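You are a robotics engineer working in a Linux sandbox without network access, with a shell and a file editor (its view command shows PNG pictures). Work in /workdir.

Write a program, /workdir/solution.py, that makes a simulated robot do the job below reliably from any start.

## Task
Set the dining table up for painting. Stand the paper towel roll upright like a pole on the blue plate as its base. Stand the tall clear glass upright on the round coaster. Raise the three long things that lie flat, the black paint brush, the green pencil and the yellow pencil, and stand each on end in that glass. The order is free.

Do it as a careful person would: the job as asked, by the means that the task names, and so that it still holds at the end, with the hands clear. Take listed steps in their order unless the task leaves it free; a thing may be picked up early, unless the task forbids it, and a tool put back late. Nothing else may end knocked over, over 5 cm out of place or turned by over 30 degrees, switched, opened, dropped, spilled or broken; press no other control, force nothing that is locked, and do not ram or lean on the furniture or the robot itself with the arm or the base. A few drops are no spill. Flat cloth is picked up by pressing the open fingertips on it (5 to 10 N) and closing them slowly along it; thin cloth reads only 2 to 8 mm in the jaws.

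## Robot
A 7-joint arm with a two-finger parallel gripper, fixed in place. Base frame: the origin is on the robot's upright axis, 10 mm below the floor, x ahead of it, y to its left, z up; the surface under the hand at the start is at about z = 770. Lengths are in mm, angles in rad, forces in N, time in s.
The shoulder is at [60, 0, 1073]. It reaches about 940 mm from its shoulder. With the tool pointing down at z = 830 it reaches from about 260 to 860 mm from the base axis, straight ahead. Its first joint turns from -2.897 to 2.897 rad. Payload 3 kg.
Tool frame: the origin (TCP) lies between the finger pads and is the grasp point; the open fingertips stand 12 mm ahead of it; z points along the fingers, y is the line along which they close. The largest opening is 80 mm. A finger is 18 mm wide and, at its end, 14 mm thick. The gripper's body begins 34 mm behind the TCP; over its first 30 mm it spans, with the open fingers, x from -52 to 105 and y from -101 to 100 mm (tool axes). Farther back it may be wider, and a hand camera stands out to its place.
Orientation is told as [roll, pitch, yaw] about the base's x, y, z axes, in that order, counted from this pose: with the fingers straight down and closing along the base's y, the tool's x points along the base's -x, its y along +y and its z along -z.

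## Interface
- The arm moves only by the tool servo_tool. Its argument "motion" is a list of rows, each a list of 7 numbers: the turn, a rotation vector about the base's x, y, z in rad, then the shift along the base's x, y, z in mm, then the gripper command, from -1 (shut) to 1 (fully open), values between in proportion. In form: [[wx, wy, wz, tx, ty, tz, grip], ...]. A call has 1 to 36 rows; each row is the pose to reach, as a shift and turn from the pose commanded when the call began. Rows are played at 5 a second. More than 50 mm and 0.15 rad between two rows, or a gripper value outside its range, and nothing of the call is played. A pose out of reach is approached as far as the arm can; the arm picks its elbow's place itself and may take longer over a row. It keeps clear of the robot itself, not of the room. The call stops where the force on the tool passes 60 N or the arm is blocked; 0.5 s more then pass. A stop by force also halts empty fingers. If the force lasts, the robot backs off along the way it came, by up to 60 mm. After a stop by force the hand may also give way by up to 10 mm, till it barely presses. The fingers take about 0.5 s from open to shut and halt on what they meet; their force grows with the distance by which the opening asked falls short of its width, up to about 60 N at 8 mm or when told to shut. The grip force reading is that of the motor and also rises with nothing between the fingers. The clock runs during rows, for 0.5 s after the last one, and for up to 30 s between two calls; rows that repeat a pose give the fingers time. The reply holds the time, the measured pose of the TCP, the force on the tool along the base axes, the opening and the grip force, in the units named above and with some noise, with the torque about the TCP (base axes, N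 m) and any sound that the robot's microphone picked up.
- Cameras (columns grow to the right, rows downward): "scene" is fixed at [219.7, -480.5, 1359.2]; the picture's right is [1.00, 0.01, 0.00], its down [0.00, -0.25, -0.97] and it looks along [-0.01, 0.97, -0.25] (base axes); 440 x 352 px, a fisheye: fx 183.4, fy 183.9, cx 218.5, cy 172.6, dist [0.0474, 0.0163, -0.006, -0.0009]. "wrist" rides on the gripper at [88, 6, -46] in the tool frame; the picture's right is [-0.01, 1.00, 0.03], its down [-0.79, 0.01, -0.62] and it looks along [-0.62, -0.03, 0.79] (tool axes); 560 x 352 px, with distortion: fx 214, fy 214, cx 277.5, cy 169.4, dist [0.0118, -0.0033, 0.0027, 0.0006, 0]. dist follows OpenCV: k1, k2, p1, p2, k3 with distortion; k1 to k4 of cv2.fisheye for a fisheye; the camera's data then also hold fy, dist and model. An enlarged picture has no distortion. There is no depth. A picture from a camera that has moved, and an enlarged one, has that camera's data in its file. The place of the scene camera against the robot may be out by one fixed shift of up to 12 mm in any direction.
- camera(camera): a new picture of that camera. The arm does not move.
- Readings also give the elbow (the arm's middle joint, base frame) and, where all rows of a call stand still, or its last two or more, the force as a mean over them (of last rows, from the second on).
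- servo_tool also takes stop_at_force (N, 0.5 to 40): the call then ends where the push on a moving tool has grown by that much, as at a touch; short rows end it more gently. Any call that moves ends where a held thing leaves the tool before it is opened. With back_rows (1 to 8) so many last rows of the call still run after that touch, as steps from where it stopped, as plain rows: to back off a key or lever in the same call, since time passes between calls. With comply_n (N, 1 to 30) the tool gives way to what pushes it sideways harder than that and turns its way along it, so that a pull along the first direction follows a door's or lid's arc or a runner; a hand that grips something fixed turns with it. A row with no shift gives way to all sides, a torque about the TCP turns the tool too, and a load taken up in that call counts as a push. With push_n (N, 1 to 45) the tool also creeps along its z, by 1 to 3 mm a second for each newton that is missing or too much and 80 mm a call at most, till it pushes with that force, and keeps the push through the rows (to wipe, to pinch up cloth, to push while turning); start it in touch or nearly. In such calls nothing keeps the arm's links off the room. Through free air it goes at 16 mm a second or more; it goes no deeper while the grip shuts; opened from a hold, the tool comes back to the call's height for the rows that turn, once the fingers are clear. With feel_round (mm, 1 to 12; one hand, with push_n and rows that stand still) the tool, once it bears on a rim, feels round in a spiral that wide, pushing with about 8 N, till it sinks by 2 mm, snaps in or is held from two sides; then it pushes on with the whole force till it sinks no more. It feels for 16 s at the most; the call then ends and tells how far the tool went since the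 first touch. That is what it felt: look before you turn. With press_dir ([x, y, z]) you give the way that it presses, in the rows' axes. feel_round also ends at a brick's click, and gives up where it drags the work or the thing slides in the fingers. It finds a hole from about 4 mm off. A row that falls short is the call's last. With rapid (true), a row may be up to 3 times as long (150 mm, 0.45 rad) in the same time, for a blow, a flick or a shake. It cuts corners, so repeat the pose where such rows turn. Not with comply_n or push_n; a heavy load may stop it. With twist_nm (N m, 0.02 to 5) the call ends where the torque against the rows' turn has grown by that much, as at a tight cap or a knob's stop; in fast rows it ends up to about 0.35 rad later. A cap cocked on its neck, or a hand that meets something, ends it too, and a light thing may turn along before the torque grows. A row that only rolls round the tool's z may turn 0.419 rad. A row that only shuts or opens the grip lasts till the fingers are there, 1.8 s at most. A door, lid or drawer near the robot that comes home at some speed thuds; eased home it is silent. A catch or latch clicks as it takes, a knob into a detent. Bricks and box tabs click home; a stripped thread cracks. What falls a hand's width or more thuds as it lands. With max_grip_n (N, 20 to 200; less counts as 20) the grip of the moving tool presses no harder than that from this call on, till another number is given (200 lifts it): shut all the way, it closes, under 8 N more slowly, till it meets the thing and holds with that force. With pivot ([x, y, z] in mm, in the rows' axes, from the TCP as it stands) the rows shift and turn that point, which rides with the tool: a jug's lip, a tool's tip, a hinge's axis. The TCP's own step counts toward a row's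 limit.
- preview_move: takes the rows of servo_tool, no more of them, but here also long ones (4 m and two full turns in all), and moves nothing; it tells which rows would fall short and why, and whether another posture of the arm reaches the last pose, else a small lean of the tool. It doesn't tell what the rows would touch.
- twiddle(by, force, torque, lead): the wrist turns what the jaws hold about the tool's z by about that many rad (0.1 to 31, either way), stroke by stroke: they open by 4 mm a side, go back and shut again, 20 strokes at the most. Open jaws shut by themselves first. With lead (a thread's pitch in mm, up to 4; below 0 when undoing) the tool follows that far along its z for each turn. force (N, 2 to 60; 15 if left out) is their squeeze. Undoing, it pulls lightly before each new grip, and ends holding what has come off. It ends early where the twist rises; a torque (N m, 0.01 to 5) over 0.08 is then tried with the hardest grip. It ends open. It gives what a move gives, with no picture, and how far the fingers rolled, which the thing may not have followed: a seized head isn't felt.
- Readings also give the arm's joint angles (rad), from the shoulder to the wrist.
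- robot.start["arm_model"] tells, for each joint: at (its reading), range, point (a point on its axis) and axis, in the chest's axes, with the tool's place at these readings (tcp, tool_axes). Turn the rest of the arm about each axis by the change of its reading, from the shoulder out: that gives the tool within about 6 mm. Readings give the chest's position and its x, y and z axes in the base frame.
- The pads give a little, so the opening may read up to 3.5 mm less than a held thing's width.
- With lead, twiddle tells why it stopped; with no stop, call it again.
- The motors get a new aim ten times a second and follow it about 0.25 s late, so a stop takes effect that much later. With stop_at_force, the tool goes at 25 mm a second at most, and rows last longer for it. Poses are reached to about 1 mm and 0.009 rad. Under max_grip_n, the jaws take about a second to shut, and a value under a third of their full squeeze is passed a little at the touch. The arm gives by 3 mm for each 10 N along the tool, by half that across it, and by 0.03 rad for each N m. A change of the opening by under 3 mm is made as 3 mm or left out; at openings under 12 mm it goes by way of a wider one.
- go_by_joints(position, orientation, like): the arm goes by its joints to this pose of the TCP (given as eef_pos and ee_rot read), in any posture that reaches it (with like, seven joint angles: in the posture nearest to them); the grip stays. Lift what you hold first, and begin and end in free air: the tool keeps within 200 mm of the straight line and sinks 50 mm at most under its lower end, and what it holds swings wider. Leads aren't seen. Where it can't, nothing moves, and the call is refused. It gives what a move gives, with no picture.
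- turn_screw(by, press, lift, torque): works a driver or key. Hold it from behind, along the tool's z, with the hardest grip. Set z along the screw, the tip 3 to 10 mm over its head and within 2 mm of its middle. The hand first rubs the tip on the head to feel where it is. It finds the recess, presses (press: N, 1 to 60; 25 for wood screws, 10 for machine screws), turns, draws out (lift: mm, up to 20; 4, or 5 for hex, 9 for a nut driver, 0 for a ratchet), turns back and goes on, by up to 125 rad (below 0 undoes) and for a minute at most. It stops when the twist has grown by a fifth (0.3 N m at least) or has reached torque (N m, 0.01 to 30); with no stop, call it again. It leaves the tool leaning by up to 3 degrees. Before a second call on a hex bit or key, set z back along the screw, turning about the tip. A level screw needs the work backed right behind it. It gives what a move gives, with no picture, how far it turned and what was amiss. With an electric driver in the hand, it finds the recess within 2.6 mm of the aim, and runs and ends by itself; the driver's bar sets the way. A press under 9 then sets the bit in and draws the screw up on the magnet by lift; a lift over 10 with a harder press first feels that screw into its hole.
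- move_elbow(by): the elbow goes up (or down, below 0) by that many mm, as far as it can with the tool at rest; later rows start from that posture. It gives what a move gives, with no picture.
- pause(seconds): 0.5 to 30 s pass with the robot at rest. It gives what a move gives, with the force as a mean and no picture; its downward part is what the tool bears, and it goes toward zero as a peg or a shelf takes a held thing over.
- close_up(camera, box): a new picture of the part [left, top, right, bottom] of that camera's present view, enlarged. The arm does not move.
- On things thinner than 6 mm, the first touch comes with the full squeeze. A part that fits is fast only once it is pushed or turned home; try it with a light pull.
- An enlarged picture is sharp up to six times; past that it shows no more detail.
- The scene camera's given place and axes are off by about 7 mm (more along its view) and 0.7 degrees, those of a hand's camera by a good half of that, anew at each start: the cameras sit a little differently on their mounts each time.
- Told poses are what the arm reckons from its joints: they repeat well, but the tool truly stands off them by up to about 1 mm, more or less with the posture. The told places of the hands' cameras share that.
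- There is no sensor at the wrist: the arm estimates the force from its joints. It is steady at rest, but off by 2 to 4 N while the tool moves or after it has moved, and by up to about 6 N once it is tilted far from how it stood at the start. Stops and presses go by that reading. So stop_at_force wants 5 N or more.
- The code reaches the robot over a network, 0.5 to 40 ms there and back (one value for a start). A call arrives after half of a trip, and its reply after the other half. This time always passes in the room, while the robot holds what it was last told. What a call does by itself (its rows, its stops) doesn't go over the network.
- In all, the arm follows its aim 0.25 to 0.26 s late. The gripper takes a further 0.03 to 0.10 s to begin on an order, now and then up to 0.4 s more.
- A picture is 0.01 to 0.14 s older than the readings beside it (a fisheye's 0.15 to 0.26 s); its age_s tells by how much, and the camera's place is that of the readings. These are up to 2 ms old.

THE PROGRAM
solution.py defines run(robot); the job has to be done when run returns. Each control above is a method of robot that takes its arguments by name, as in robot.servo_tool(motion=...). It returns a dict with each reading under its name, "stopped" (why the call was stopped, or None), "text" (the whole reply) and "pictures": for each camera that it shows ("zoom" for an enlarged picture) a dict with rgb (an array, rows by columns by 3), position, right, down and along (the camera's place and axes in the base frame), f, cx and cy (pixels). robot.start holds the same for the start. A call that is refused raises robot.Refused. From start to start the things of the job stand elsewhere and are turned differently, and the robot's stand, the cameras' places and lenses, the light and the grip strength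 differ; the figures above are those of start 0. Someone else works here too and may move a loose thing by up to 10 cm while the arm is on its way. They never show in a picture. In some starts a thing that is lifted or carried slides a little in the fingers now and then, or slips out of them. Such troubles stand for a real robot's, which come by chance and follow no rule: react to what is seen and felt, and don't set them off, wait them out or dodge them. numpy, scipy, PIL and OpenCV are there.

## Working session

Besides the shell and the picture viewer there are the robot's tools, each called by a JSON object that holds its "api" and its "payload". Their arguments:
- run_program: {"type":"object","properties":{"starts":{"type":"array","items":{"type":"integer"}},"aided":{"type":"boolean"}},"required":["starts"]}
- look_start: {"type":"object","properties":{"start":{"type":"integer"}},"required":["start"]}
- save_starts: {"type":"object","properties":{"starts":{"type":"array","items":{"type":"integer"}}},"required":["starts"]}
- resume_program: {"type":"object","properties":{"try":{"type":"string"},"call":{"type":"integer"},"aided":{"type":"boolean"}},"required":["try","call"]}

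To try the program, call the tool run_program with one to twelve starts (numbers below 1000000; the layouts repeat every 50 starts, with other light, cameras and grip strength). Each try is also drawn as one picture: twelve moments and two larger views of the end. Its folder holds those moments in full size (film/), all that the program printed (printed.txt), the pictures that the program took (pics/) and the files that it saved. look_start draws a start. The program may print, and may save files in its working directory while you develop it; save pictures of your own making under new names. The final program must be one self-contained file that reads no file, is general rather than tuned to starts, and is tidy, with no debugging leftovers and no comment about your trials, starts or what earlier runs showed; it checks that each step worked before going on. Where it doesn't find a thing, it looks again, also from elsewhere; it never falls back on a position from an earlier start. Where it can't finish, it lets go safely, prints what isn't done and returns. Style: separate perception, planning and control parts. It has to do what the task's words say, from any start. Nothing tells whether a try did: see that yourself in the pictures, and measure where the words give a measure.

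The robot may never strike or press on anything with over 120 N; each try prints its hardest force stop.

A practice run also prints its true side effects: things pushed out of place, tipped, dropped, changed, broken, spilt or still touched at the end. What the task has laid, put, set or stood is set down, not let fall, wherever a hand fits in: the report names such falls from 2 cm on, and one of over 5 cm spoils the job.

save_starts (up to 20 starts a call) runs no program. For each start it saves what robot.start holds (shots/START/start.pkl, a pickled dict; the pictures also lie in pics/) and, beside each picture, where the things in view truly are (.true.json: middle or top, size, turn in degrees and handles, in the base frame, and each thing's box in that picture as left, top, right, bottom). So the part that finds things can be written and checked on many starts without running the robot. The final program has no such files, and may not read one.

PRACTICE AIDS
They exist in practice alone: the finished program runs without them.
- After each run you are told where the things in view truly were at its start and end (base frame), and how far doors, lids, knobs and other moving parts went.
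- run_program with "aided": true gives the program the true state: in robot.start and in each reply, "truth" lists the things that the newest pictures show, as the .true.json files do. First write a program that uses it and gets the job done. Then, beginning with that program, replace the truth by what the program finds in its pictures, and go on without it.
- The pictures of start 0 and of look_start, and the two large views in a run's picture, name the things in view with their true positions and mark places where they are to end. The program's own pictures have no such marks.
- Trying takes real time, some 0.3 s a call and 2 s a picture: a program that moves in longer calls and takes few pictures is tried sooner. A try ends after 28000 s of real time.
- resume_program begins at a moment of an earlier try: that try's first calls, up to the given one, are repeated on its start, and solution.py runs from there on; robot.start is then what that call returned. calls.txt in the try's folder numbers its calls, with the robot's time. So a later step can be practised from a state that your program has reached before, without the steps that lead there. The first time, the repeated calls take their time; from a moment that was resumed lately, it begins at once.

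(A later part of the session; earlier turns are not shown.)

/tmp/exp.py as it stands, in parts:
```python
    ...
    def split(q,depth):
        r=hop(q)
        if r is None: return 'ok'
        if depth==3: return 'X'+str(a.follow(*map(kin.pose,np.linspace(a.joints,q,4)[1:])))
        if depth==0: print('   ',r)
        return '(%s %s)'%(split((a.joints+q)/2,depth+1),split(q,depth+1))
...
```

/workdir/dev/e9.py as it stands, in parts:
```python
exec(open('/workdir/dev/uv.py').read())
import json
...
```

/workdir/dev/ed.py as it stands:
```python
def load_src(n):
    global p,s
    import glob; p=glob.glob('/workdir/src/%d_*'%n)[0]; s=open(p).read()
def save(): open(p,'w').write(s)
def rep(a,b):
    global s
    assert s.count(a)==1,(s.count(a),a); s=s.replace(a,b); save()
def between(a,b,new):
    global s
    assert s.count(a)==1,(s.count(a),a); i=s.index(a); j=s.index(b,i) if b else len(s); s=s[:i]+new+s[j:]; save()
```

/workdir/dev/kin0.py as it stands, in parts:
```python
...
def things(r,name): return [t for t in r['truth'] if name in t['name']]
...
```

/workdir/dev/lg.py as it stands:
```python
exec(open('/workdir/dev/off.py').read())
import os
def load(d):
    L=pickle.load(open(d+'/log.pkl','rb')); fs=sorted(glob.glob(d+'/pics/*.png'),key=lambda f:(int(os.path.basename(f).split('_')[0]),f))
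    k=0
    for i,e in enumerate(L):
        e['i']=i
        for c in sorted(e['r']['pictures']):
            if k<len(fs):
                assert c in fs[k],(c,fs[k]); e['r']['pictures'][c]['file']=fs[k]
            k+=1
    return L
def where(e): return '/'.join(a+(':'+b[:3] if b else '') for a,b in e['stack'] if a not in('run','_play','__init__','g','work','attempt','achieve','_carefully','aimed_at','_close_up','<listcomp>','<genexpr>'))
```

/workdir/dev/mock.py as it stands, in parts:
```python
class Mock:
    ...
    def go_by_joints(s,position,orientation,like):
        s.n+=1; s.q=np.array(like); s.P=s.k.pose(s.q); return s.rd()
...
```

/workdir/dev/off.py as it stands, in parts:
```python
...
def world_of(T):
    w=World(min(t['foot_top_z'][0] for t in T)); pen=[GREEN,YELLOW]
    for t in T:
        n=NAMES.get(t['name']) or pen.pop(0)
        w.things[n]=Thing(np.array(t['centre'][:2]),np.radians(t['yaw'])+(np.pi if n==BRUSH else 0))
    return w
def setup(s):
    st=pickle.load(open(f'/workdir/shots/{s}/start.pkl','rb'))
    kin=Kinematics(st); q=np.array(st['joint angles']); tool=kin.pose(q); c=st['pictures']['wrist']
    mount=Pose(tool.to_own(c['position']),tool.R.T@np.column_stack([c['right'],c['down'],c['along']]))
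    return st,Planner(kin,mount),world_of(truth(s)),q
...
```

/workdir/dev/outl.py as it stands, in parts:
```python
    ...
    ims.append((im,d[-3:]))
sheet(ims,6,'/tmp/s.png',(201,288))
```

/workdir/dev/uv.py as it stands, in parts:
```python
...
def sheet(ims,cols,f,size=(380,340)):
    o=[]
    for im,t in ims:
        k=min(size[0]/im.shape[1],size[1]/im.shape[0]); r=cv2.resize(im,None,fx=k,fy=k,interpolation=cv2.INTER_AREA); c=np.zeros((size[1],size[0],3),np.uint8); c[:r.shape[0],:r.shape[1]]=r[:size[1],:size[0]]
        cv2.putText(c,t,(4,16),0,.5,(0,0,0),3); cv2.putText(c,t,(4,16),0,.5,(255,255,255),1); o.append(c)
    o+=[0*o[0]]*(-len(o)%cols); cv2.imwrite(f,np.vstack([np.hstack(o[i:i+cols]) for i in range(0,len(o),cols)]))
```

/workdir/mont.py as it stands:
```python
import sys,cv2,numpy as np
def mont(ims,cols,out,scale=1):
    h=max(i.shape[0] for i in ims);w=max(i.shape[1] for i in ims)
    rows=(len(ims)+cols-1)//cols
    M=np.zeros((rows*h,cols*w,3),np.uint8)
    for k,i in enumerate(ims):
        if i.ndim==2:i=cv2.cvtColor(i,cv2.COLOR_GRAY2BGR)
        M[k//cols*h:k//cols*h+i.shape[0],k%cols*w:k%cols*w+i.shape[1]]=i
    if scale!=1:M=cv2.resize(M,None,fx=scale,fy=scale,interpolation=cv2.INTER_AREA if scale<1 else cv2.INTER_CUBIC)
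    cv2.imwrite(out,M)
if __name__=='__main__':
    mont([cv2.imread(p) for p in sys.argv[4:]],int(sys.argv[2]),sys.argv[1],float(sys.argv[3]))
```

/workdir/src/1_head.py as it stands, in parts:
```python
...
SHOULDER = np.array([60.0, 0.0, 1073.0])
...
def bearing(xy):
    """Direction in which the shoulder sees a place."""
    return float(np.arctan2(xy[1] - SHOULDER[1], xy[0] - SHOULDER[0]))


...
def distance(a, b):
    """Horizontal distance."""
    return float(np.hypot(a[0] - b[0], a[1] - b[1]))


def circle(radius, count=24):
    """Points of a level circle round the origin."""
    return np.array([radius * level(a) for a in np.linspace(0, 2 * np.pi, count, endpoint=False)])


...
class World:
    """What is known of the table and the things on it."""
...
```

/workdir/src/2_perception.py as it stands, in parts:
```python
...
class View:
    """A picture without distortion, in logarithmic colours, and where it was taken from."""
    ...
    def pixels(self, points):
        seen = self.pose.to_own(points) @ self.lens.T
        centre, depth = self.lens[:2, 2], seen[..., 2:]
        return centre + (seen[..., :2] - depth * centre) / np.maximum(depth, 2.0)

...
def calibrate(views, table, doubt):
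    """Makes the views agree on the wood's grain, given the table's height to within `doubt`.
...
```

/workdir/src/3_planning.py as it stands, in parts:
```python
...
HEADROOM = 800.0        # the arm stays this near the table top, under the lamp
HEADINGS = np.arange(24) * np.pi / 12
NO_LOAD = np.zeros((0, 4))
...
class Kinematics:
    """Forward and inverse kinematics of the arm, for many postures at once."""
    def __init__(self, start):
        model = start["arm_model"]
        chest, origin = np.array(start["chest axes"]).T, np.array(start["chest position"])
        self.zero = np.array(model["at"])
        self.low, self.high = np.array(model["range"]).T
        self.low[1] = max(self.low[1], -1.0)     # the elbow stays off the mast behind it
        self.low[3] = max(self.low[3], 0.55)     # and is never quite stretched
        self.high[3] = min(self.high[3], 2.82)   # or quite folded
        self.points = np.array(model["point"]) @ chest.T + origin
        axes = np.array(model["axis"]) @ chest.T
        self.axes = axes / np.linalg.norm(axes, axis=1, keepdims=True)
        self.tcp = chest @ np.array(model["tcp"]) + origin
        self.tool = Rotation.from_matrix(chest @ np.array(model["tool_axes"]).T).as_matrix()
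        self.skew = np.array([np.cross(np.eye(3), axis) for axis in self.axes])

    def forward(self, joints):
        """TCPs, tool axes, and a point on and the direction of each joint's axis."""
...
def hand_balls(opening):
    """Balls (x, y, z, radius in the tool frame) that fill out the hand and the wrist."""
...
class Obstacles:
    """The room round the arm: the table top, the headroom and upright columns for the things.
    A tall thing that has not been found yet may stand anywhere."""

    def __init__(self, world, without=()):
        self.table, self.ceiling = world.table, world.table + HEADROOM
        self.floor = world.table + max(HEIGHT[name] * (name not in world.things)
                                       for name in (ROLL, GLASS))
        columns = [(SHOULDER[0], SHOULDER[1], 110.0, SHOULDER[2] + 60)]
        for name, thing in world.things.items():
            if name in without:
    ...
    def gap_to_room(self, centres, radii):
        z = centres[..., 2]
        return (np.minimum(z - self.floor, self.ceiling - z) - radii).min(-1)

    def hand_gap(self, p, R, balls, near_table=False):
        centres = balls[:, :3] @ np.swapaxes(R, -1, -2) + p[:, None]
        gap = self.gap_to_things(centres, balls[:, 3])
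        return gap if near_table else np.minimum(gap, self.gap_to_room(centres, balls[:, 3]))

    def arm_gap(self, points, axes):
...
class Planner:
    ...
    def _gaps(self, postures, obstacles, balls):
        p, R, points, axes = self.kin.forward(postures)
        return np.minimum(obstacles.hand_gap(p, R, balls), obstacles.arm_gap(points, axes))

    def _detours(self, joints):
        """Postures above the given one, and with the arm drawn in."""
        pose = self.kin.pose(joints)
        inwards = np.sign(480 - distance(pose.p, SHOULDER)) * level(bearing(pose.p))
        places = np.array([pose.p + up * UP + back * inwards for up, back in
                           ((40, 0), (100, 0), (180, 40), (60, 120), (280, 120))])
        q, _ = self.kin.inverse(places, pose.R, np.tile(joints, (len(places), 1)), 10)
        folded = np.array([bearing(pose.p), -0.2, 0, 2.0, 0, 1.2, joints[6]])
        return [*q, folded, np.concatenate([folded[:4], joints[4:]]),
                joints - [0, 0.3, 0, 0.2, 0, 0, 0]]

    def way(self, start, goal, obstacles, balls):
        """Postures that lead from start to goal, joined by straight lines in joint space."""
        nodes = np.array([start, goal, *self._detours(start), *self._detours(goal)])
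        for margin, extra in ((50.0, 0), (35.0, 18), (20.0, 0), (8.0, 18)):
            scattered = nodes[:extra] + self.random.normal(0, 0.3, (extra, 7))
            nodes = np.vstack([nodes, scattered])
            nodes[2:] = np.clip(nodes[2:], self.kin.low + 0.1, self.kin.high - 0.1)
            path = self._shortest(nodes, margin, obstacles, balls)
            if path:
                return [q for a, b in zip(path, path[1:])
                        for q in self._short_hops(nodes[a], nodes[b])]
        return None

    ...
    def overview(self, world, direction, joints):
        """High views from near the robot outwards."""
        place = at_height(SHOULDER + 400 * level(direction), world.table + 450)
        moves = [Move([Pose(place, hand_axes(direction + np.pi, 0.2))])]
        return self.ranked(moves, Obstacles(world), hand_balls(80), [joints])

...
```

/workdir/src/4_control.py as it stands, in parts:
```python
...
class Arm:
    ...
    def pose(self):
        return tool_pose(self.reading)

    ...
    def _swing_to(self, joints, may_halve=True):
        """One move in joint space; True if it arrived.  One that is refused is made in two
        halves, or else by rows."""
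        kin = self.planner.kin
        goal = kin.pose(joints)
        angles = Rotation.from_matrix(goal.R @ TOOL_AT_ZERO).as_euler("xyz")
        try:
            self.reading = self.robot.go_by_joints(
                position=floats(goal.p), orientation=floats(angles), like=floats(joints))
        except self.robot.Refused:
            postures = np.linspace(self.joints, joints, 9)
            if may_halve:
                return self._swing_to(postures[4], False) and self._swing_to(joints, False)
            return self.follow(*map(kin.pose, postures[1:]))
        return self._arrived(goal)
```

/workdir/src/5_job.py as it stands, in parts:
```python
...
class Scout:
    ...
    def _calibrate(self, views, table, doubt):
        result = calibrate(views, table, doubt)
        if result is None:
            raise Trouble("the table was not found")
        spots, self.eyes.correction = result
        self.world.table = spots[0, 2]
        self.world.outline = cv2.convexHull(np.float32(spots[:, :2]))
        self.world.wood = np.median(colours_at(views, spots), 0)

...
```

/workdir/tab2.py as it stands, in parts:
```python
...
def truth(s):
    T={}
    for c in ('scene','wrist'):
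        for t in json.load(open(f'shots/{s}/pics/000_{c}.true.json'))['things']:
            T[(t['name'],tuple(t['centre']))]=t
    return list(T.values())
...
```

```bash
cd /workdir && export OMP_NUM_THREADS=1 OPENBLAS_NUM_THREADS=1 && ls shots | wc -l; cat > /tmp/a.py <<'EOF'
exec(open('/workdir/dev/uv.py').read())
rows=[]
for f in sorted(glob.glob('runs/0[1-4]*/pics/000_scene.json')):
    import json; c=json.load(open(f)); d=np.array([-100,0,1200])-c['position']; cs=d@c['along']/np.linalg.norm(d); rows.append((cs,f,c['position']))
rows.sort(reverse=True); seen=set(); ims=[]
for cs,f,p in rows:
    k=int(f.split('start')[1].split('/')[0])%50
    if k in seen: continue
    seen.add(k); print(round(cs,2),f,p); ims.append((cv2.imread(f.replace('json','png')),str(k)))
    if len(ims)==4: break
sheet(ims,2,'/tmp/s.png',(770,616))
EOF
python /tmp/a.py
```

```text
60
0.99 runs/014_start6/pics/000_scene.json [389.1, 636.0, 1504.5]
0.97 runs/042_start511/pics/000_scene.json [48.3, -630.4, 1502.4]
0.96 runs/031_start468/pics/000_scene.json [214.7, -481.6, 1352.1]
0.95 runs/046_start530/pics/000_scene.json [389.5, 637.9, 1501.6]
```

View /tmp/s.png

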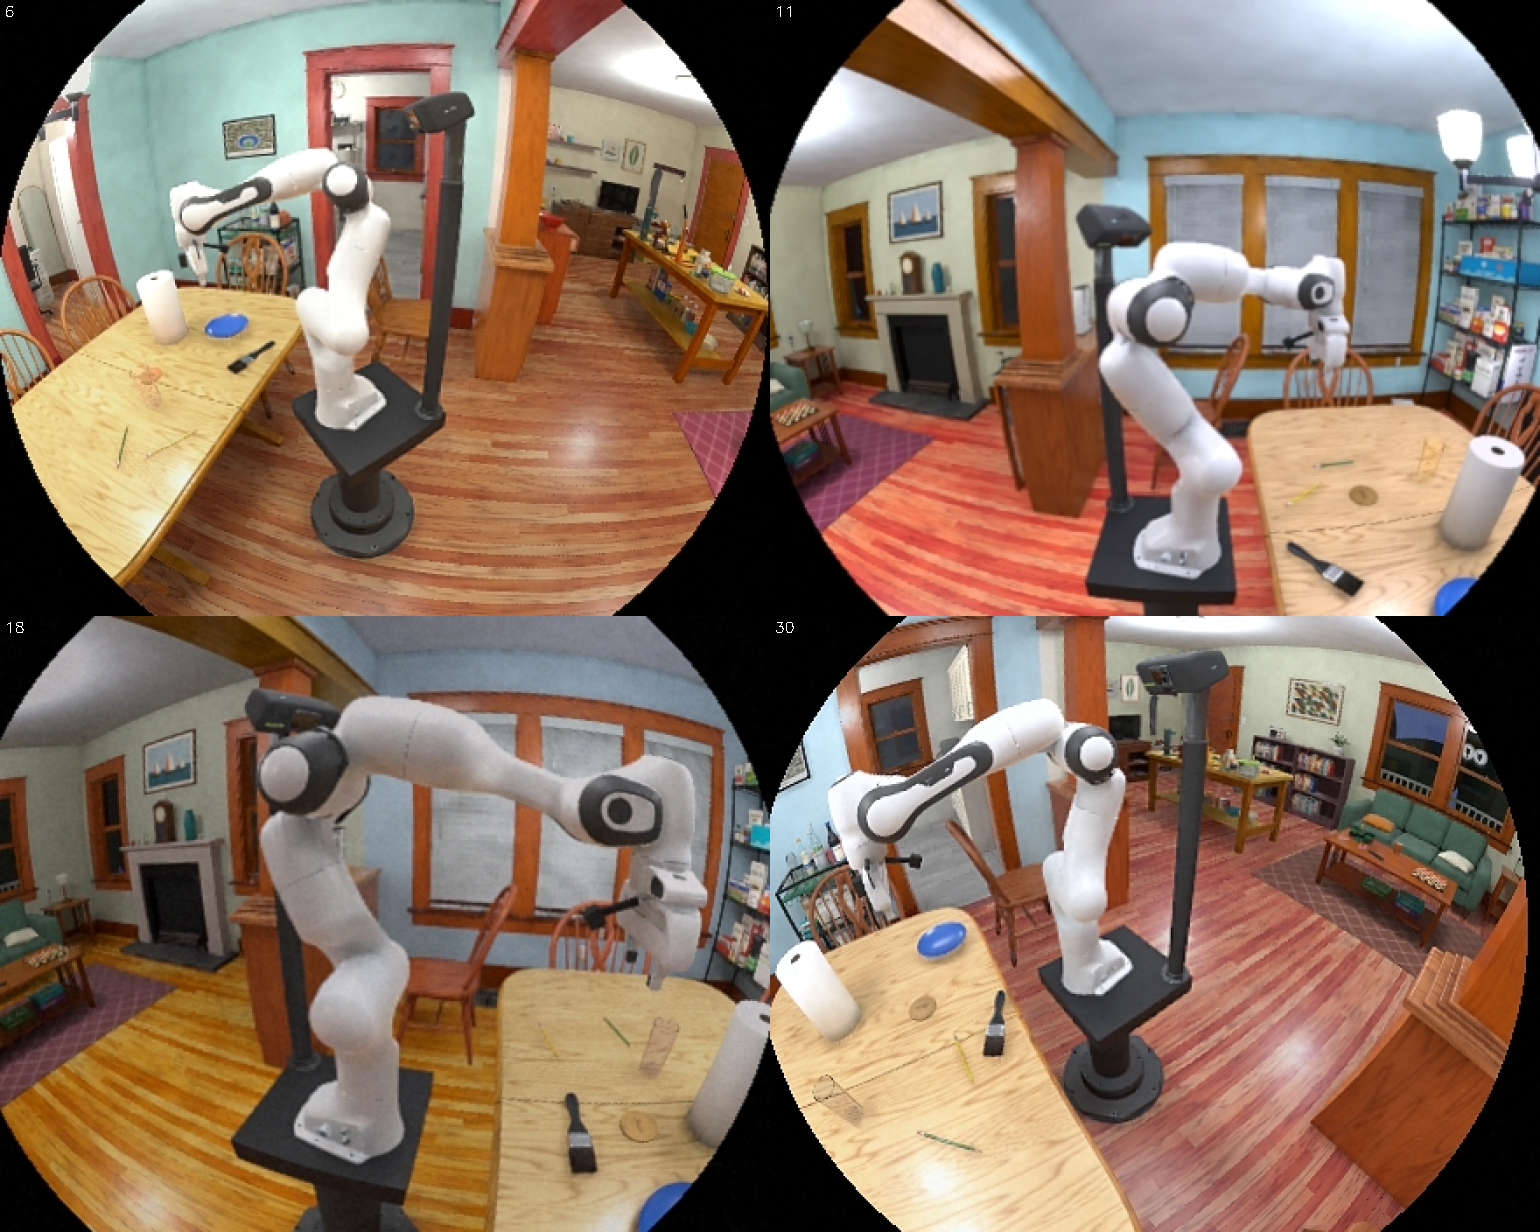

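```bash
cd /workdir && export OMP_NUM_THREADS=1 OPENBLAS_NUM_THREADS=1 && cat > /tmp/a.py <<'EOF'
import json,cv2,numpy as np
F=['runs/014_start6','runs/042_start511','runs/031_start468','runs/046_start530']
C=[json.load(open(f+'/pics/000_scene.json')) for f in F]
def ray(c,u,v):
    K=np.array([[c['f'],0,c['cx']],[0,c['fy'],c['cy']],[0,0,1]]); x,y=cv2.fisheye.undistortPoints(np.array([[[u/1.75-.2,v/1.75-.2]]]),K,np.array(c['dist']))[0,0]
    d=x*np.array(c['right'])+y*np.array(c['down'])+np.array(c['along']); return np.array(c['position']),d/np.linalg.norm(d)
def tri(obs):
    A=0;b=0;R=[ray(C[i],u,v) for i,u,v in obs]
    for p,d in R: M=np.eye(3)-np.outer(d,d);A=A+M;b=b+M@p
    x=np.linalg.solve(A,b); return np.round(x),[round(np.linalg.norm(np.cross(x-p,d))) for p,d in R]
print('base',tri([(0,430,412),(1,350,505),(2,303,446),(3,407,359)]))
print('top',tri([(0,455,130),(1,333,250),(3,427,79)]))
print('joint',tri([(0,452,181),(1,334,282),(3,425,125)]))
h=tri([(0,442,112),(1,344,226),(2,293,97),(3,412,56)]); print('head',h)
for i,(u0,u1,v) in {0:(410,473,110),1:(307,380,226),3:(367,458,50)}.items():
    for u in (u0,u1):
        p,d=ray(C[i],u,v); print(i,round(np.linalg.norm(np.cross(h[0]-p,d))),end='; ')
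p,d=ray(C[3],408,200);p,e=ray(C[3],431,200); print('width',np.linalg.norm(d-e)*np.linalg.norm(p-[-140,150,1250]))
EOF
python /tmp/a.py
```

```text
base (array([-161.,  167.,  744.]), [3, 14, 12, 9])
top (array([-169.,  164., 1509.]), [20, 29, 10])
joint (array([-171.,  161., 1415.]), [4, 11, 7])
head (array([-132.,  162., 1552.]), [12, 19, 9, 12])
0 65; 0 65; 1 96; 1 76; 3 93; 3 85; width 51.24047771510881
```

{"api": "save_starts", "payload": {"starts": [1034,1084,1134,1184,1234,1284,1027,1077,1127,1177,1227,1277,1033,1083,1133,1183,1029,1079,1129,1179]}}

```text
shots/1034: start.pkl, pics/000_scene.true.json, pics/000_wrist.true.json
shots/1084: start.pkl, pics/000_scene.true.json, pics/000_wrist.true.json
shots/1134: start.pkl, pics/000_scene.true.json, pics/000_wrist.true.json
shots/1184: start.pkl, pics/000_scene.true.json, pics/000_wrist.true.json
shots/1234: start.pkl, pics/000_scene.true.json, pics/000_wrist.true.json
shots/1284: start.pkl, pics/000_scene.true.json, pics/000_wrist.true.json
shots/1027: start.pkl, pics/000_scene.true.json, pics/000_wrist.true.json
shots/1077: start.pkl, pics/000_scene.true.json, pics/000_wrist.true.json
shots/1127: start.pkl, pics/000_scene.true.json, pics/000_wrist.true.json
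shots/1177: start.pkl, pics/000_scene.true.json, pics/000_wrist.true.json
shots/1227: start.pkl, pics/000_scene.true.json, pics/000_wrist.true.json
shots/1277: start.pkl, pics/000_scene.true.json, pics/000_wrist.true.json
shots/1033: start.pkl, pics/000_scene.true.json, pics/000_wrist.true.json
shots/1083: start.pkl, pics/000_scene.true.json, pics/000_wrist.true.json
shots/1133: start.pkl, pics/000_scene.true.json, pics/000_wrist.true.json
shots/1183: start.pkl, pics/000_scene.true.json, pics/000_wrist.true.json
shots/1029: start.pkl, pics/000_scene.true.json, pics/000_wrist.true.json
shots/1079: start.pkl, pics/000_scene.true.json, pics/000_wrist.true.json
shots/1129: start.pkl, pics/000_scene.true.json, pics/000_wrist.true.json
shots/1179: start.pkl, pics/000_scene.true.json, pics/000_wrist.true.json
```

```bash
cd /workdir && export OMP_NUM_THREADS=1 OPENBLAS_NUM_THREADS=1 && cat > /tmp/a.py <<'EOF'
exec(open('/workdir/dev/uv.py').read())
S={}
for f in glob.glob('shots/*/start.pkl'): S[int(f.split('/')[1])]=pickle.load(open(f,'rb'))
for f in glob.glob('runs/0*/log.pkl'):
    n=int(f.split('start')[1].split('/')[0])
    if n not in S:
        try: st=pickle.load(open(f,'rb'))[0]['r']
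        except Exception: continue
        if st['clock']==0: S[n]=st
for st in S.values():
    for p in st['pictures'].values(): p.pop('rgb',None)
pickle.dump(S,open('dev/starts.pkl','wb')); print(len(S))
for l in range(50):
    w=world_of(truth(l)); bs=[bearing(t.xy) for t in w.things.values()]
    print(l,'things %.1f..%.1f'%(min(bs),max(bs)),' '.join('%.1f'%bearing(S[n]['eef_pos']) for n in sorted(S) if n%50==l),end=' | ')
print()
A=np.array([[distance(s['eef_pos'],SHOULDER),s['eef_pos'][2],*s['ee_rot'],*s['joint angles']] for s in S.values()]); print(np.round(A.min(0),2),np.round(A.max(0),2))
for n in sorted(S):
    if abs(bearing(S[n]['eef_pos']))>1.3: print(n,S[n]['eef_pos'],S[n]['joint angles'])
EOF
python /tmp/a.py
```

```text
163
0 things -0.7..0.7 0.8 0.9 -0.6 -0.4 0.1 | 1 things -0.6..0.4 -0.1 -0.5 -0.2 -0.1 0.2 | 2 things -0.5..0.5 0.0 0.0 1.1 | 3 things -0.3..0.8 1.1 0.8 -0.2 | 4 things -0.5..0.5 0.5 0.7 0.9 -0.2 0.5 -0.5 0.5 -0.3 0.7 | 5 things -0.3..0.6 0.3 -0.4 -0.5 | 6 things -1.3..-0.3 -1.0 -1.2 -0.1 | 7 things -0.5..0.7 0.4 0.5 -0.7 | 8 things -0.3..0.7 0.0 0.3 -0.3 | 9 things -0.6..0.7 -0.2 0.5 0.6 | 10 things -0.4..0.7 0.6 -0.2 -0.7 -0.4 | 11 things -0.5..0.6 -0.3 -0.1 0.5 | 12 things -1.5..-0.2 -0.7 -1.0 -1.2 | 13 things -0.3..0.7 0.5 -0.3 1.1 | 14 things -0.2..0.8 0.0 0.7 -0.1 | 15 things -0.4..0.7 0.3 -0.6 0.9 | 16 things -0.4..0.7 0.6 -0.4 0.1 | 17 things -0.2..0.9 0.5 -0.6 0.9 | 18 things -0.4..0.7 0.7 -0.0 0.0 | 19 things -0.7..0.4 0.3 0.8 0.2 | 20 things -0.5..0.5 0.1 0.1 -0.6 | 21 things -0.4..0.6 0.1 0.4 1.0 | 22 things -0.5..0.6 0.3 0.6 -0.5 0.9 | 23 things -0.6..0.5 0.0 -0.4 0.0 | 24 things -0.6..0.4 0.9 0.9 0.5 | 25 things -0.4..0.5 -0.3 -0.2 -0.8 | 26 things -0.3..0.8 -0.3 -0.0 1.4 | 27 things 0.6..1.5 0.3 1.3 0.6 1.4 0.4 1.5 0.9 1.4 1.1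 | 28 things -0.4..0.8 1.0 0.6 0.7 | 29 things -1.2..-0.1 -0.2 0.2 -1.0 -1.2 -1.1 0.1 -0.4 | 30 things -0.9..0.4 -0.0 0.4 | 31 things -0.3..0.6 -0.2 -0.1 | 32 things -0.5..0.5 0.3 -0.5 | 33 things -1.3..-0.6 -0.7 -1.5 -0.4 -1.0 -0.4 -0.6 | 34 things 0.7..1.7 0.9 1.0 1.4 1.6 1.7 1.0 2.1 1.4 | 35 things -0.6..0.6 -0.3 -0.0 | 36 things -0.4..0.6 0.6 -0.5 -0.1 | 37 things -0.5..0.7 -0.4 0.4 | 38 things -0.4..0.4 -0.6 0.3 | 39 things -0.5..0.4 -0.3 -0.1 | 40 things -0.2..1.0 0.8 0.5 | 41 things -0.5..0.7 0.3 -0.6 | 42 things -1.0..-0.0 0.1 -0.8 | 43 things -0.8..0.5 0.9 0.0 | 44 things -0.8..0.5 0.9 -0.4 | 45 things -0.4..0.7 0.5 0.8 | 46 things -0.5..0.6 -0.2 0.5 | 47 things -0.7..0.8 -0.3 0.6 | 48 things -0.5..0.7 -0.3 0.4 | 49 things -0.6..0.6 -0.0 0.5 | 
[ 3.1461e+02  1.1097e+03 -0.0000e+00 -0.0000e+00 -0.0000e+00 -1.4400e+00
 -9.0000e-01 -8.1000e-01  1.8700e+00 -3.9000e-01  1.1600e+00 -1.4700e+00] [ 5.3717e+02  1.2269e+03  0.0000e+00  0.0000e+00  0.0000e+00  1.3900e+00
 -8.0000e-02  9.2000e-01  2.5900e+00  6.7000e-01  1.7200e+00  1.4900e+00]
483 [97.6, -418.2, 1151.4] [-1.445, -0.438, -0.031, 2.311, -0.016, 1.269, -1.471]
526 [135.7, 367.6, 1178.4] [1.307, -0.585, 0.047, 2.358, 0.026, 1.367, 1.34]
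1027 [159.8, 504.6, 1215.1] [1.36, -0.152, 0.016, 1.873, 0.002, 1.419, 1.374]
1034 [114.4, 356.6, 1218.3] [1.339, -0.625, 0.059, 2.285, 0.035, 1.48, 1.382]
1084 [47.7, 430.4, 1219.5] [1.059, -0.456, 0.431, 2.105, 0.185, 1.457, 1.429]
1127 [72.4, 483.9, 1154.5] [1.105, -0.262, 0.4, 2.119, 0.105, 1.267, 1.459]
1134 [11.8, 445.7, 1158.2] [0.967, -0.438, 0.606, 2.21, 0.253, 1.307, 1.461]
1227 [144.8, 463.1, 1213.9] [1.358, -0.284, 0.028, 2.012, 0.007, 1.414, 1.384]
1234 [-163.2, 376.6, 1226.9] [0.681, -0.888, 0.918, 2.016, 0.674, 1.724, 1.492]
1284 [152.2, 529.2, 1155.2] [1.388, -0.077, 0.01, 1.943, 0.0, 1.276, 1.398]
```

```bash
cd /workdir && export OMP_NUM_THREADS=1 OPENBLAS_NUM_THREADS=1 && sed -n '/^def grain_matches/,/^# ---- /p' src/2_perception.py | head -75; cat > /tmp/a.py <<'EOF'
exec(open('/workdir/dev/uv.py').read())
S=pickle.load(open('dev/starts.pkl','rb')); kin=Kinematics(S[0]); O=Obstacles(World(0.)); O.ceiling=9e3; O.columns=np.array([[0,0,1,1],[-165,165,0,1600.]])
def g(q):
    p,R,pts,ax=kin.forward(np.array(q)); return 'hand %.0f arm %.0f'%(O.hand_gap(p,R,hand_balls(80)).min(),O.arm_gap(pts,ax).min())
print('stuck',g([1.457, -0.536, 0.586, 2.103, 0.316, 1.55, 0.819]),g([ 1.44,-0.55,0.59,2.11,0.33,1.55,0.86]),'start',g([0.888, -0.705, 0.977, 2.169, 0.574, 1.442, 1.651]),g(S[1234]['joint angles']))
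print(sorted((int(g(s['joint angles']).split()[-1]),n) for n,s in S.items())[:6])
for n,a,b in pickle.load(open('/tmp/cases.pkl','rb')): print(n[-3:],g(np.linspace(a,b,30)),end='; ')
EOF
python /tmp/a.py
```

```text
def grain_matches(views, table, search):
    """Spots of the wood's grain found in two views: both views' numbers and the two rays."""
    outwards = [SHOULDER + 600 * level(bearing(view.pose.p)) for view in views]
    grid, half = Grid.covering(np.array(outwards)[:, :2], 500.0, 2.0), 10
    wide = half + int(search / grid.step)
    plans = []
    for view in views:
        plan, fineness = view.from_above(brightness(view), grid, table)
        plan = np.clip(128 + 700 * (plan - blurred(plan, 4)), 0, 255).astype(np.uint8)
        plans.append((plan, cv2.erode(np.uint8(fineness > 0.45), np.ones((2 * wide + 3,) * 2),
                                      borderValue=0)))
    matches = []
    for i, j in itertools.combinations(range(len(views)), 2):
        (first, in_first), (second, in_second) = plans[i], plans[j]
        x, y, width, height = cv2.boundingRect(in_first & in_second)
        if min(width, height) < 10 or np.linalg.norm(views[i].pose.p - views[j].pose.p) < 20:
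            continue
        box = np.s_[y:y + height, x:x + width]
        spots = cv2.goodFeaturesToTrack(first[box], 40, 0.01, 16, blockSize=11,
                                        mask=in_first[box] & in_second[box])
        for u, v in [] if spots is None else np.int32(spots[:, 0]) + (x, y):
            fit = cv2.matchTemplate(second[v - wide:v + wide + 1, u - wide:u + wide + 1],
                                    first[v - half:v + half + 1, u - half:u + half + 1],
                                    cv2.TM_CCOEFF_NORMED)
            best, cell = peak(fit)
            if best > 0.7 and 0 < cell.min() and cell.max() < len(fit) - 1:
                places = grid.place([(u, v), cell + (u, v) - (wide - half)])
                matches.append(((i, j), [views[k].pose.to_own(at_height(xy, table))
                                         for k, xy in zip((i, j), places)]))
    return matches


def peak(image):
    """The greatest value of an image and its column and row, to a fraction of a cell."""
    _, best, _, (u, v) = cv2.minMaxLoc(image)
    cell = np.array([u, v], float)
    for axis, near in enumerate((image[v, max(u - 1, 0):u + 2], image[max(v - 1, 0):v + 2, u])):
        if len(near) == 3:
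            cell[axis] += (near[2] - near[0]) / max(4 * near[1] - 2 * (near[0] + near[2]), 1e-9)
    return best, cell


def calibrate(views, table, doubt):
    """Makes the views agree on the wood's grain, given the table's height to within `doubt`.
    Returns the spots of the table top on which they agree and the camera's true pose against
    the told one; or None."""
    guess = state = np.array([0, 0, 0, 0, 0, 0, table], float)
    spread = np.array([3.0, 3.0, 7.0, 0.006, 0.006, 0.006, doubt])
    for search in (40.0, 14.0, 6.0):
        matches = grain_matches(views, state[6], search)
        if len(matches) < 60:
            return None
        numbers, rays = map(np.array, zip(*matches))
        told_p = np.array([view.told.p for view in views])[numbers]
        told_R = np.array([view.told.R for view in views])[numbers]

        def on_table(state):
            eyes = told_p + told_R @ state[:3]
            ways = np.einsum("mkij,mkj->mki", told_R, rays @ turn(state[3:6]).T)
            return (eyes + ways * (state[6] - eyes[..., 2:]) / ways[..., 2:])[..., :2]

        def misfit(state, tolerance):
            apart = np.diff(on_table(state), axis=1)
            apart /= np.sqrt(1 + (apart ** 2).sum(-1, keepdims=True) / tolerance ** 2)
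            return np.append(apart * np.sqrt(100 / len(apart)), (state - guess) / spread)

        for tolerance in (search, search / 3):
            state = optimize.least_squares(misfit, state, x_scale=spread, args=(tolerance,)).x
        correction = Pose(state[:3], turn(state[3:6]))
        for view in views:
            view.pose = view.told.carrying(correction)
    places = on_table(state)
    agreed = places[np.linalg.norm(places[:, 0] - places[:, 1], axis=1) < 2.0, 0]
    agreed = agreed[(np.linalg.norm(agreed[:, None] - agreed, axis=-1) < 70).sum(1) > 3]
    if len(agreed) < 60:
stuck hand 82 arm -27 hand 85 arm -26 start hand 115 arm -9 hand 107 arm 1
[(1, 1234), (34, 43), (39, 525), (42, 254), (48, 455), (51, 482)]
476 hand 523 arm 130; 477 hand 136 arm 47; 479 hand 675 arm 251; 483 hand 724 arm 246; 483 hand 475 arm 29; 484 hand 71 arm -19; 484 hand 107 arm 5; 484 hand 126 arm 14; 484 hand 127 arm 15; 486 hand 549 arm 248; 487 hand 633 arm 258; 487 hand 754 arm 282; 479 hand 547 arm 286; 484 hand 57 arm -32; 484 hand 110 arm 12; 490 hand 115 arm 11; 490 hand 114 arm 13; 492 hand 500 arm 93; 497 hand 537 arm 310; 497 hand 555 arm 268; 499 hand 602 arm 260; 499 hand 673 arm 276; 501 hand 585 arm 250; 505 hand 684 arm 324; 507 hand 497 arm 225; 507 hand 520 arm 222; 507 hand 576 arm 274; 509 hand 545 arm 323; 521 hand 556 arm 244; 526 hand 164 arm 45; 527 hand 105 arm 18; 527 hand 103 arm 3; 529 hand 665 arm 348; 529 hand 725 arm 468; 529 hand 798 arm 441; 
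```

```bash
cd /workdir && export OMP_NUM_THREADS=1 OPENBLAS_NUM_THREADS=1 && python - <<'EOF'
exec(open('/workdir/dev/ed.py').read())
load_src(3)
rep('''HEADINGS = np.arange''','''MAST, MAST_RADIUS = np.array([-165.0, 165.0]), 20.0     # it rises from the robot's stand
MAST_HEAD, MAST_HEAD_RADIUS = np.array([[-120.0, 115.0, 1545.0], [-120.0, 210.0, 1545.0]]), 70.0
HEADINGS = np.arange''')
rep('''-1.0)     # the elbow stays off the mast behind it
''','''-1.0)     # the elbow doesn't go far back
''')
rep('''    """The room round the arm: the table top, the headroom and upright columns for the things.
    A tall thing that has not been found yet may stand anywhere."""''','''    """The room round the arm: the table top, the headroom, the robot's mast, and upright columns
    for the things.  A tall thing that has not been found yet may stand anywhere."""''')
rep('''        z = centres[..., 2]
        return (np.minimum(z - self.floor, self.ceiling - z) - radii).min(-1)
''','''        gaps = [centres[..., 2] - self.floor, self.ceiling - centres[..., 2],
                np.linalg.norm(centres[..., :2] - MAST, axis=-1) - MAST_RADIUS,
                *(np.linalg.norm(centres - ball, axis=-1) - MAST_HEAD_RADIUS for ball in MAST_HEAD)]
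        return (np.min(gaps, 0) - radii).min(-1)
''')
rep('''"""Postures above the given one, and with the arm drawn in."""''','''"""Postures above and below the given one, and with the arm drawn in."""''')
rep('''((40, 0), (100, 0), (180, 40), (60, 120), (280, 120))])''','''((40, 0), (100, 0), (180, 40), (60, 120), (280, 120), (-50, 60))])''')
rep('''((50.0, 0), (35.0, 18), (20.0, 0), (8.0, 18))''','''((50.0, 0), (35.0, 20), (20.0, 0), (8.0, 20))''')
load_src(5)
rep('''        result = calibrate(views, table, doubt)
        if result is None:''','''        result = views and calibrate(views, table, doubt)
        if not result:''')
EOF
cat > /tmp/a.py <<'EOF'
exec(open('/workdir/dev/uv.py').read())
S=pickle.load(open('dev/starts.pkl','rb')); st,P,_,_=setup(0); kin=P.kin; W=World(770.); O=Obstacles(W); B=hand_balls(80)
def head(q):
    p,R,pts,ax=kin.forward(np.array(q)); global MAST_RADIUS; m=MAST_RADIUS; MAST_RADIUS=-999; o=Obstacles(World(0.)); o.ceiling=9e3; r=o.arm_gap(pts,ax).min(); MAST_RADIUS=m; return round(r)
stuck=[1.44,-0.55,0.59,2.11,0.33,1.55,0.86]; s534=[0.888, -0.705, 0.977, 2.169, 0.574, 1.442, 1.651]
print('head gaps',head(stuck),head(s534),head(S[1234]['joint angles']),[(n[-3:],head(np.linspace(a,b,30))) for n,a,b in pickle.load(open('/tmp/cases.pkl','rb')) if head(np.linspace(a,b,30))<60])
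for n,q in [('stuck',stuck),(534,s534)]+[(n,s['joint angles']) for n,s in S.items()]:
    q=np.array(q); b=bearing(kin.pose(q).p); side=1 if b>0 else -1; o=[]
    for step in (2,1,0,-1,-2):
        m=P.overview(W,b/2+side*step*.6,q)
        if not m: o.append('none'); continue
        w=P.way(q,m[0].joints,O,B)
        if not w: o.append('noway'); continue
        o.append((len(w),min(head(np.linspace(a,c,30)) for a,c in zip([q]+w,w)))); q=w[-1]
    if 'none' in o or 'noway' in o or o[0][0]>2: print(n,round(b,2),o)
print([round(d,1) for d in np.arange(-2.4,2.4,.1) if not P.overview(W,d,q)])
EOF
python /tmp/a.py
```

```text
head gaps -30 17 13 [('476', 50), ('477', -19), ('483', 31), ('484', -31), ('484', -26), ('484', 42), ('484', 47), ('484', -35), ('484', -29), ('490', -34), ('490', -30), ('492', 30), ('526', -25), ('527', -29), ('527', -25)]
stuck 2.24 ['none', 'none', 'noway', 'noway', 'noway']
534 2.13 ['none', 'noway', 'noway', 'noway', 'noway']
3 1.12 ['none', (1, 73), (2, 73), (2, 61), (2, 56)]
1127 1.55 ['none', (1, 30), (1, 58), (2, 64), (2, 57)]
1027 1.38 ['none', (1, 64), (1, 64), (2, 63), (2, 56)]
1034 1.42 ['none', (1, 55), (1, 63), (2, 63), (2, 56)]
1284 1.4 ['none', (1, 63), (1, 63), (2, 63), (2, 56)]
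1277 1.09 ['none', (1, 74), (2, 73), (2, 60), (2, 56)]
1227 1.39 ['none', (1, 61), (1, 64), (2, 63), (2, 56)]
1184 1.0 ['none', (1, 77), (2, 72), (2, 60), (2, 56)]
20 0.1 [(3, 36), (1, 65), (2, 62), (2, 56), (2, 56)]
1084 1.6 ['none', (1, 4), (1, 57), (2, 65), (2, 57)]
1234 2.11 ['none', 'noway', 'noway', 'noway', 'noway']
1134 1.68 ['none', (3, -6), (1, 54), (2, 66), (2, 57)]
28 1.05 ['none', (1, 75), (2, 72), (2, 60), (2, 56)]
477 1.26 ['none', (1, 68), (2, 68), (2, 62), (2, 56)]
400 -0.39 [(3, 22), (2, 57), (2, 57), (2, 58), (2, 69)]
526 1.37 ['none', (1, 64), (1, 65), (2, 63), (2, 56)]
521 1.0 ['none', (1, 77), (2, 72), (2, 60), (2, 56)]
502 1.06 ['none', (1, 75), (2, 72), (2, 60), (2, 56)]
513 1.12 ['none', (1, 73), (2, 73), (2, 61), (2, 56)]
485 -0.03 [(3, 52), (2, 44), (2, 56), (2, 61), (1, 70)]
[np.float64(1.7), np.float64(1.8), np.float64(1.9), np.float64(2.0), np.float64(2.1), np.float64(2.2), np.float64(2.3)]
```

```bash
cd /workdir && export OMP_NUM_THREADS=1 OPENBLAS_NUM_THREADS=1 && cat > /tmp/a.py <<'EOF'
exec(open('/workdir/dev/uv.py').read())
import json
ims=[]
for d in ['runs/046_start534','shots/1234','shots/1134','shots/1127']:
    im=cv2.imread(d+'/pics/000_wrist.png'); p=json.load(open(d+'/pics/000_wrist.json')); p['rgb']=im; v=View(p)
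    for z in range(745,1100,40):
        u=v.pixels(np.array([-165,165,z])); cv2.circle(im,(int(u[0]),int(u[1])),2,(0,0,255),-1)
    ims.append((im,d))
sheet(ims,2,'/tmp/s.png',(770,484))
EOF
python /tmp/a.py; grep -n "MAST" src/3_planning.py
```

```text
6:MAST, MAST_RADIUS = np.array([-165.0, 165.0]), 20.0     # it rises from the robot's stand
7:MAST_HEAD, MAST_HEAD_RADIUS = np.array([[-120.0, 115.0, 1545.0], [-120.0, 210.0, 1545.0]]), 70.0
150:                np.linalg.norm(centres[..., :2] - MAST, axis=-1) - MAST_RADIUS,
151:                *(np.linalg.norm(centres - ball, axis=-1) - MAST_HEAD_RADIUS for ball in MAST_HEAD)]
```

View /tmp/s.png

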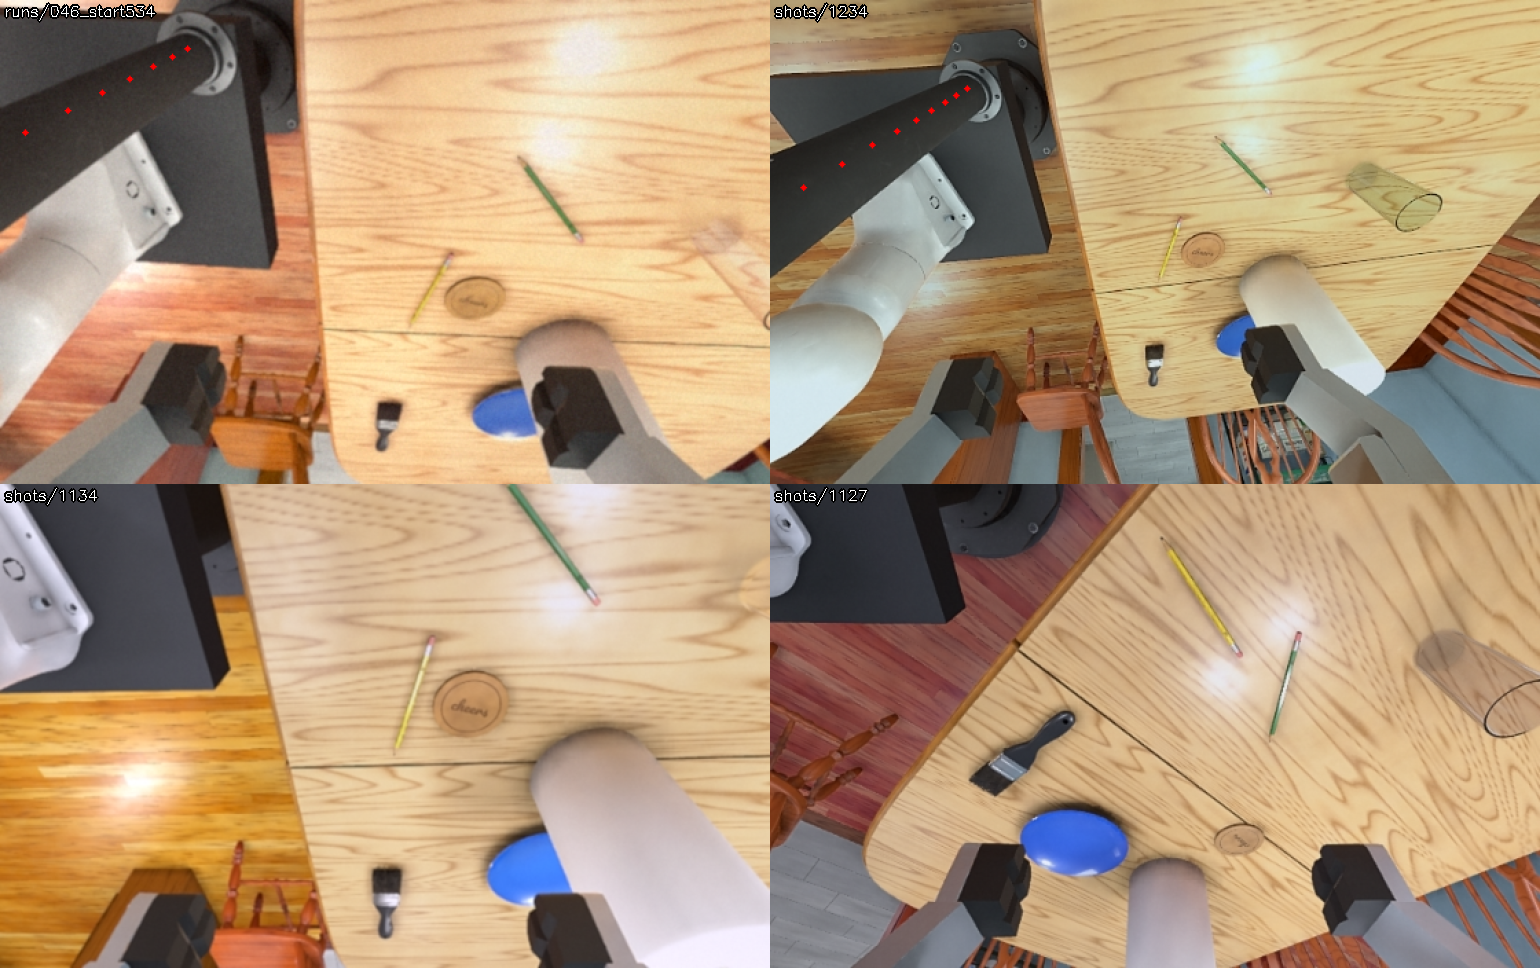

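```bash
cd /workdir && export OMP_NUM_THREADS=1 OPENBLAS_NUM_THREADS=1 && python - <<'EOF'
exec(open('/workdir/dev/ed.py').read())
load_src(3)
rep('''[-120.0, 210.0, 1545.0]]), 70.0''','''[-120.0, 210.0, 1545.0]]), 55.0''')
rep('''"""Postures above and below the given one, and with the arm drawn in."""''','''"""Postures above and below the given one, with the arm drawn in, and turned ahead."""''')
rep('''                joints - [0, 0.3, 0, 0.2, 0, 0, 0]]''','''                joints - [0, 0.3, 0, 0.2, 0, 0, 0],
                joints - [0.4 * bearing(pose.p), 0, 0, 0, 0, 0, 0]]''')
rep('''((50.0, 0), (35.0, 20), (20.0, 0), (8.0, 20))''','''((50.0, 0), (35.0, 22), (20.0, 0), (8.0, 22))''')
EOF
cat > dev/t_start.py <<'EOF'
exec(open('/workdir/dev/uv.py').read())
S=pickle.load(open('dev/starts.pkl','rb')); st,P,_,_=setup(0); kin=P.kin; W=World(770.); O=Obstacles(W); B=hand_balls(80)
stuck=[1.44,-0.55,0.59,2.11,0.33,1.55,0.86]; s534=[0.888, -0.705, 0.977, 2.169, 0.574, 1.442, 1.651]
for q in (stuck,s534,S[1234]['joint angles']):
    q=np.array(q); print(np.round(P._gaps(np.linspace(q,q-[.85,0,0,0,0,0,0],18),O,B)))
for n,q in [('stuck',stuck),(534,s534)]+[(n,s['joint angles']) for n,s in S.items()]:
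    q=np.array(q); b=bearing(kin.pose(q).p); side=1 if b>0 else -1; o=[]
    for step in (2,1,0,-1,-2):
        m=P.overview(W,b/2+side*step*.6,q)
        if not m: o.append('none'); continue
        w=P.way(q,m[0].joints,O,B)
        if not w: o.append('noway'); continue
        o.append(len(w)); q=w[-1]
    if 'none' in o or 'noway' in o or o[0]>2: print(n,round(b,2),o)
print([round(float(d),1) for d in np.arange(-2.4,2.4,.1) if not P.overview(W,d,q)])
EOF
python dev/t_start.py
```

```text
[-46. -58. -68. -66. -55. -42. -29. -16. -10.  -7.  -3.   1.  -0.  -1.
  -1.  -1.  -0.   1.]
[-29. -39. -47. -54. -57. -56. -50. -42. -33. -26. -31. -33. -34. -32.
 -28. -23. -16.  -9.]
[-19. -32. -45. -57. -69. -76. -76. -68. -57. -47. -58. -67. -72. -72.
 -66. -56. -48. -56.]
stuck 2.24 ['none', 'noway', 'noway', 'noway', 'noway']
534 2.13 ['none', 'noway', 'noway', 'noway', 'noway']
35 -0.3 [3, 2, 2, 2, 2]
1127 1.55 ['none', 2, 1, 2, 2]
1027 1.38 ['none', 1, 1, 2, 2]
1034 1.42 ['none', 1, 1, 2, 2]
1284 1.4 ['none', 1, 1, 2, 2]
1227 1.39 ['none', 1, 1, 2, 2]
1084 1.6 ['none', 1, 1, 2, 2]
1234 2.11 ['none', 'noway', 'noway', 'noway', 'noway']
37 -0.44 [3, 2, 2, 2, 2]
1134 1.68 ['none', 1, 1, 2, 2]
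477 1.26 ['none', 1, 2, 2, 2]
526 1.37 ['none', 1, 1, 2, 2]
[1.8, 1.9, 2.0, 2.1, 2.2, 2.3]
```

```bash
cd /workdir && export OMP_NUM_THREADS=1 OPENBLAS_NUM_THREADS=1 && cat > /tmp/a.py <<'EOF'
exec(open('/workdir/dev/uv.py').read())
S=pickle.load(open('dev/starts.pkl','rb')); st,P,_,_=setup(0); kin=P.kin
stuck=[1.44,-0.55,0.59,2.11,0.33,1.55,0.86]; s534=[0.888, -0.705, 0.977, 2.169, 0.574, 1.442, 1.651]
for q in (stuck,s534,S[1234]['joint angles'],[0,-.36,0,2.04,0,1.67,0]):
    p,R,points,axes=kin.forward(np.array(q))
    elbow, wrist, along, across = points[:, 3], points[:, 5], axes[:, 4], axes[:, 5]
    c=np.stack([elbow, wrist - 290 * along, wrist - 200 * along, wrist - 110 * along + 55 * across, wrist + 70 * across, wrist], 1)[0]
    print(np.round(p),np.round(c).tolist(),np.round(across,2))
EOF
python /tmp/a.py
```

```text
[[-196.  325. 1221.]] [[1.0, -100.0, 1378.0], [-57.0, -16.0, 1451.0], [-90.0, 68.0, 1445.0], [-173.0, 132.0, 1441.0], [-227.0, 229.0, 1434.0], [-161.0, 254.0, 1432.0]] [[-0.93 -0.36  0.03]]
[[-183.  384. 1156.]] [[-100.0, -88.0, 1343.0], [-153.0, 10.0, 1400.0], [-160.0, 99.0, 1388.0], [-222.0, 183.0, 1377.0], [-245.0, 291.0, 1363.0], [-176.0, 296.0, 1363.0]] [[-1.   -0.08  0.  ]]
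[[-163.  377. 1227.]] [[-147.0, -84.0, 1311.0], [-192.0, 3.0, 1389.0], [-185.0, 92.0, 1403.0], [-233.0, 185.0, 1417.0], [-239.0, 294.0, 1434.0], [-170.0, 289.0, 1434.0]] [[-1.    0.08  0.  ]]
[[ 460.   -0. 1217.]] [[26.0, 0.0, 1398.0], [128.0, -0.0, 1469.0], [218.0, -0.0, 1460.0], [307.0, 55.0, 1450.0], [417.0, 70.0, 1438.0], [417.0, -0.0, 1438.0]] [[0. 1. 0.]]
```

```bash
cd /workdir && cat > solution.py <<'EOF'
import numpy as np
def run(robot):
    print(robot.start['eef_pos'],robot.start['joint angles'])
    for dz,dy in ((0,0),(-60,0),(-120,0),(0,100),(-60,100),(-60,-60)):
        rows=[[0,0,0,0,dy,dz,1]]+[[0,0,0,x,dy,dz,1] for x in range(30,301,30)]
        print(dz,dy,robot.preview_move(motion=rows)['text'][:260])
    for p,like in (([190,380,1150],[1.2,-.36,0,2.2,0,1.4,1.2]),([400,200,1200],[.5,-.36,0,2.1,0,1.4,.5])):
        try:
            r=robot.go_by_joints(position=p,orientation=[0,0,0],like=like); print('ok',r['eef_pos'],r['joint angles'],r['stopped'],r['contact_force']); break
        except robot.Refused as e: print('refused',e)
EOF
```

```text
(no output)
```

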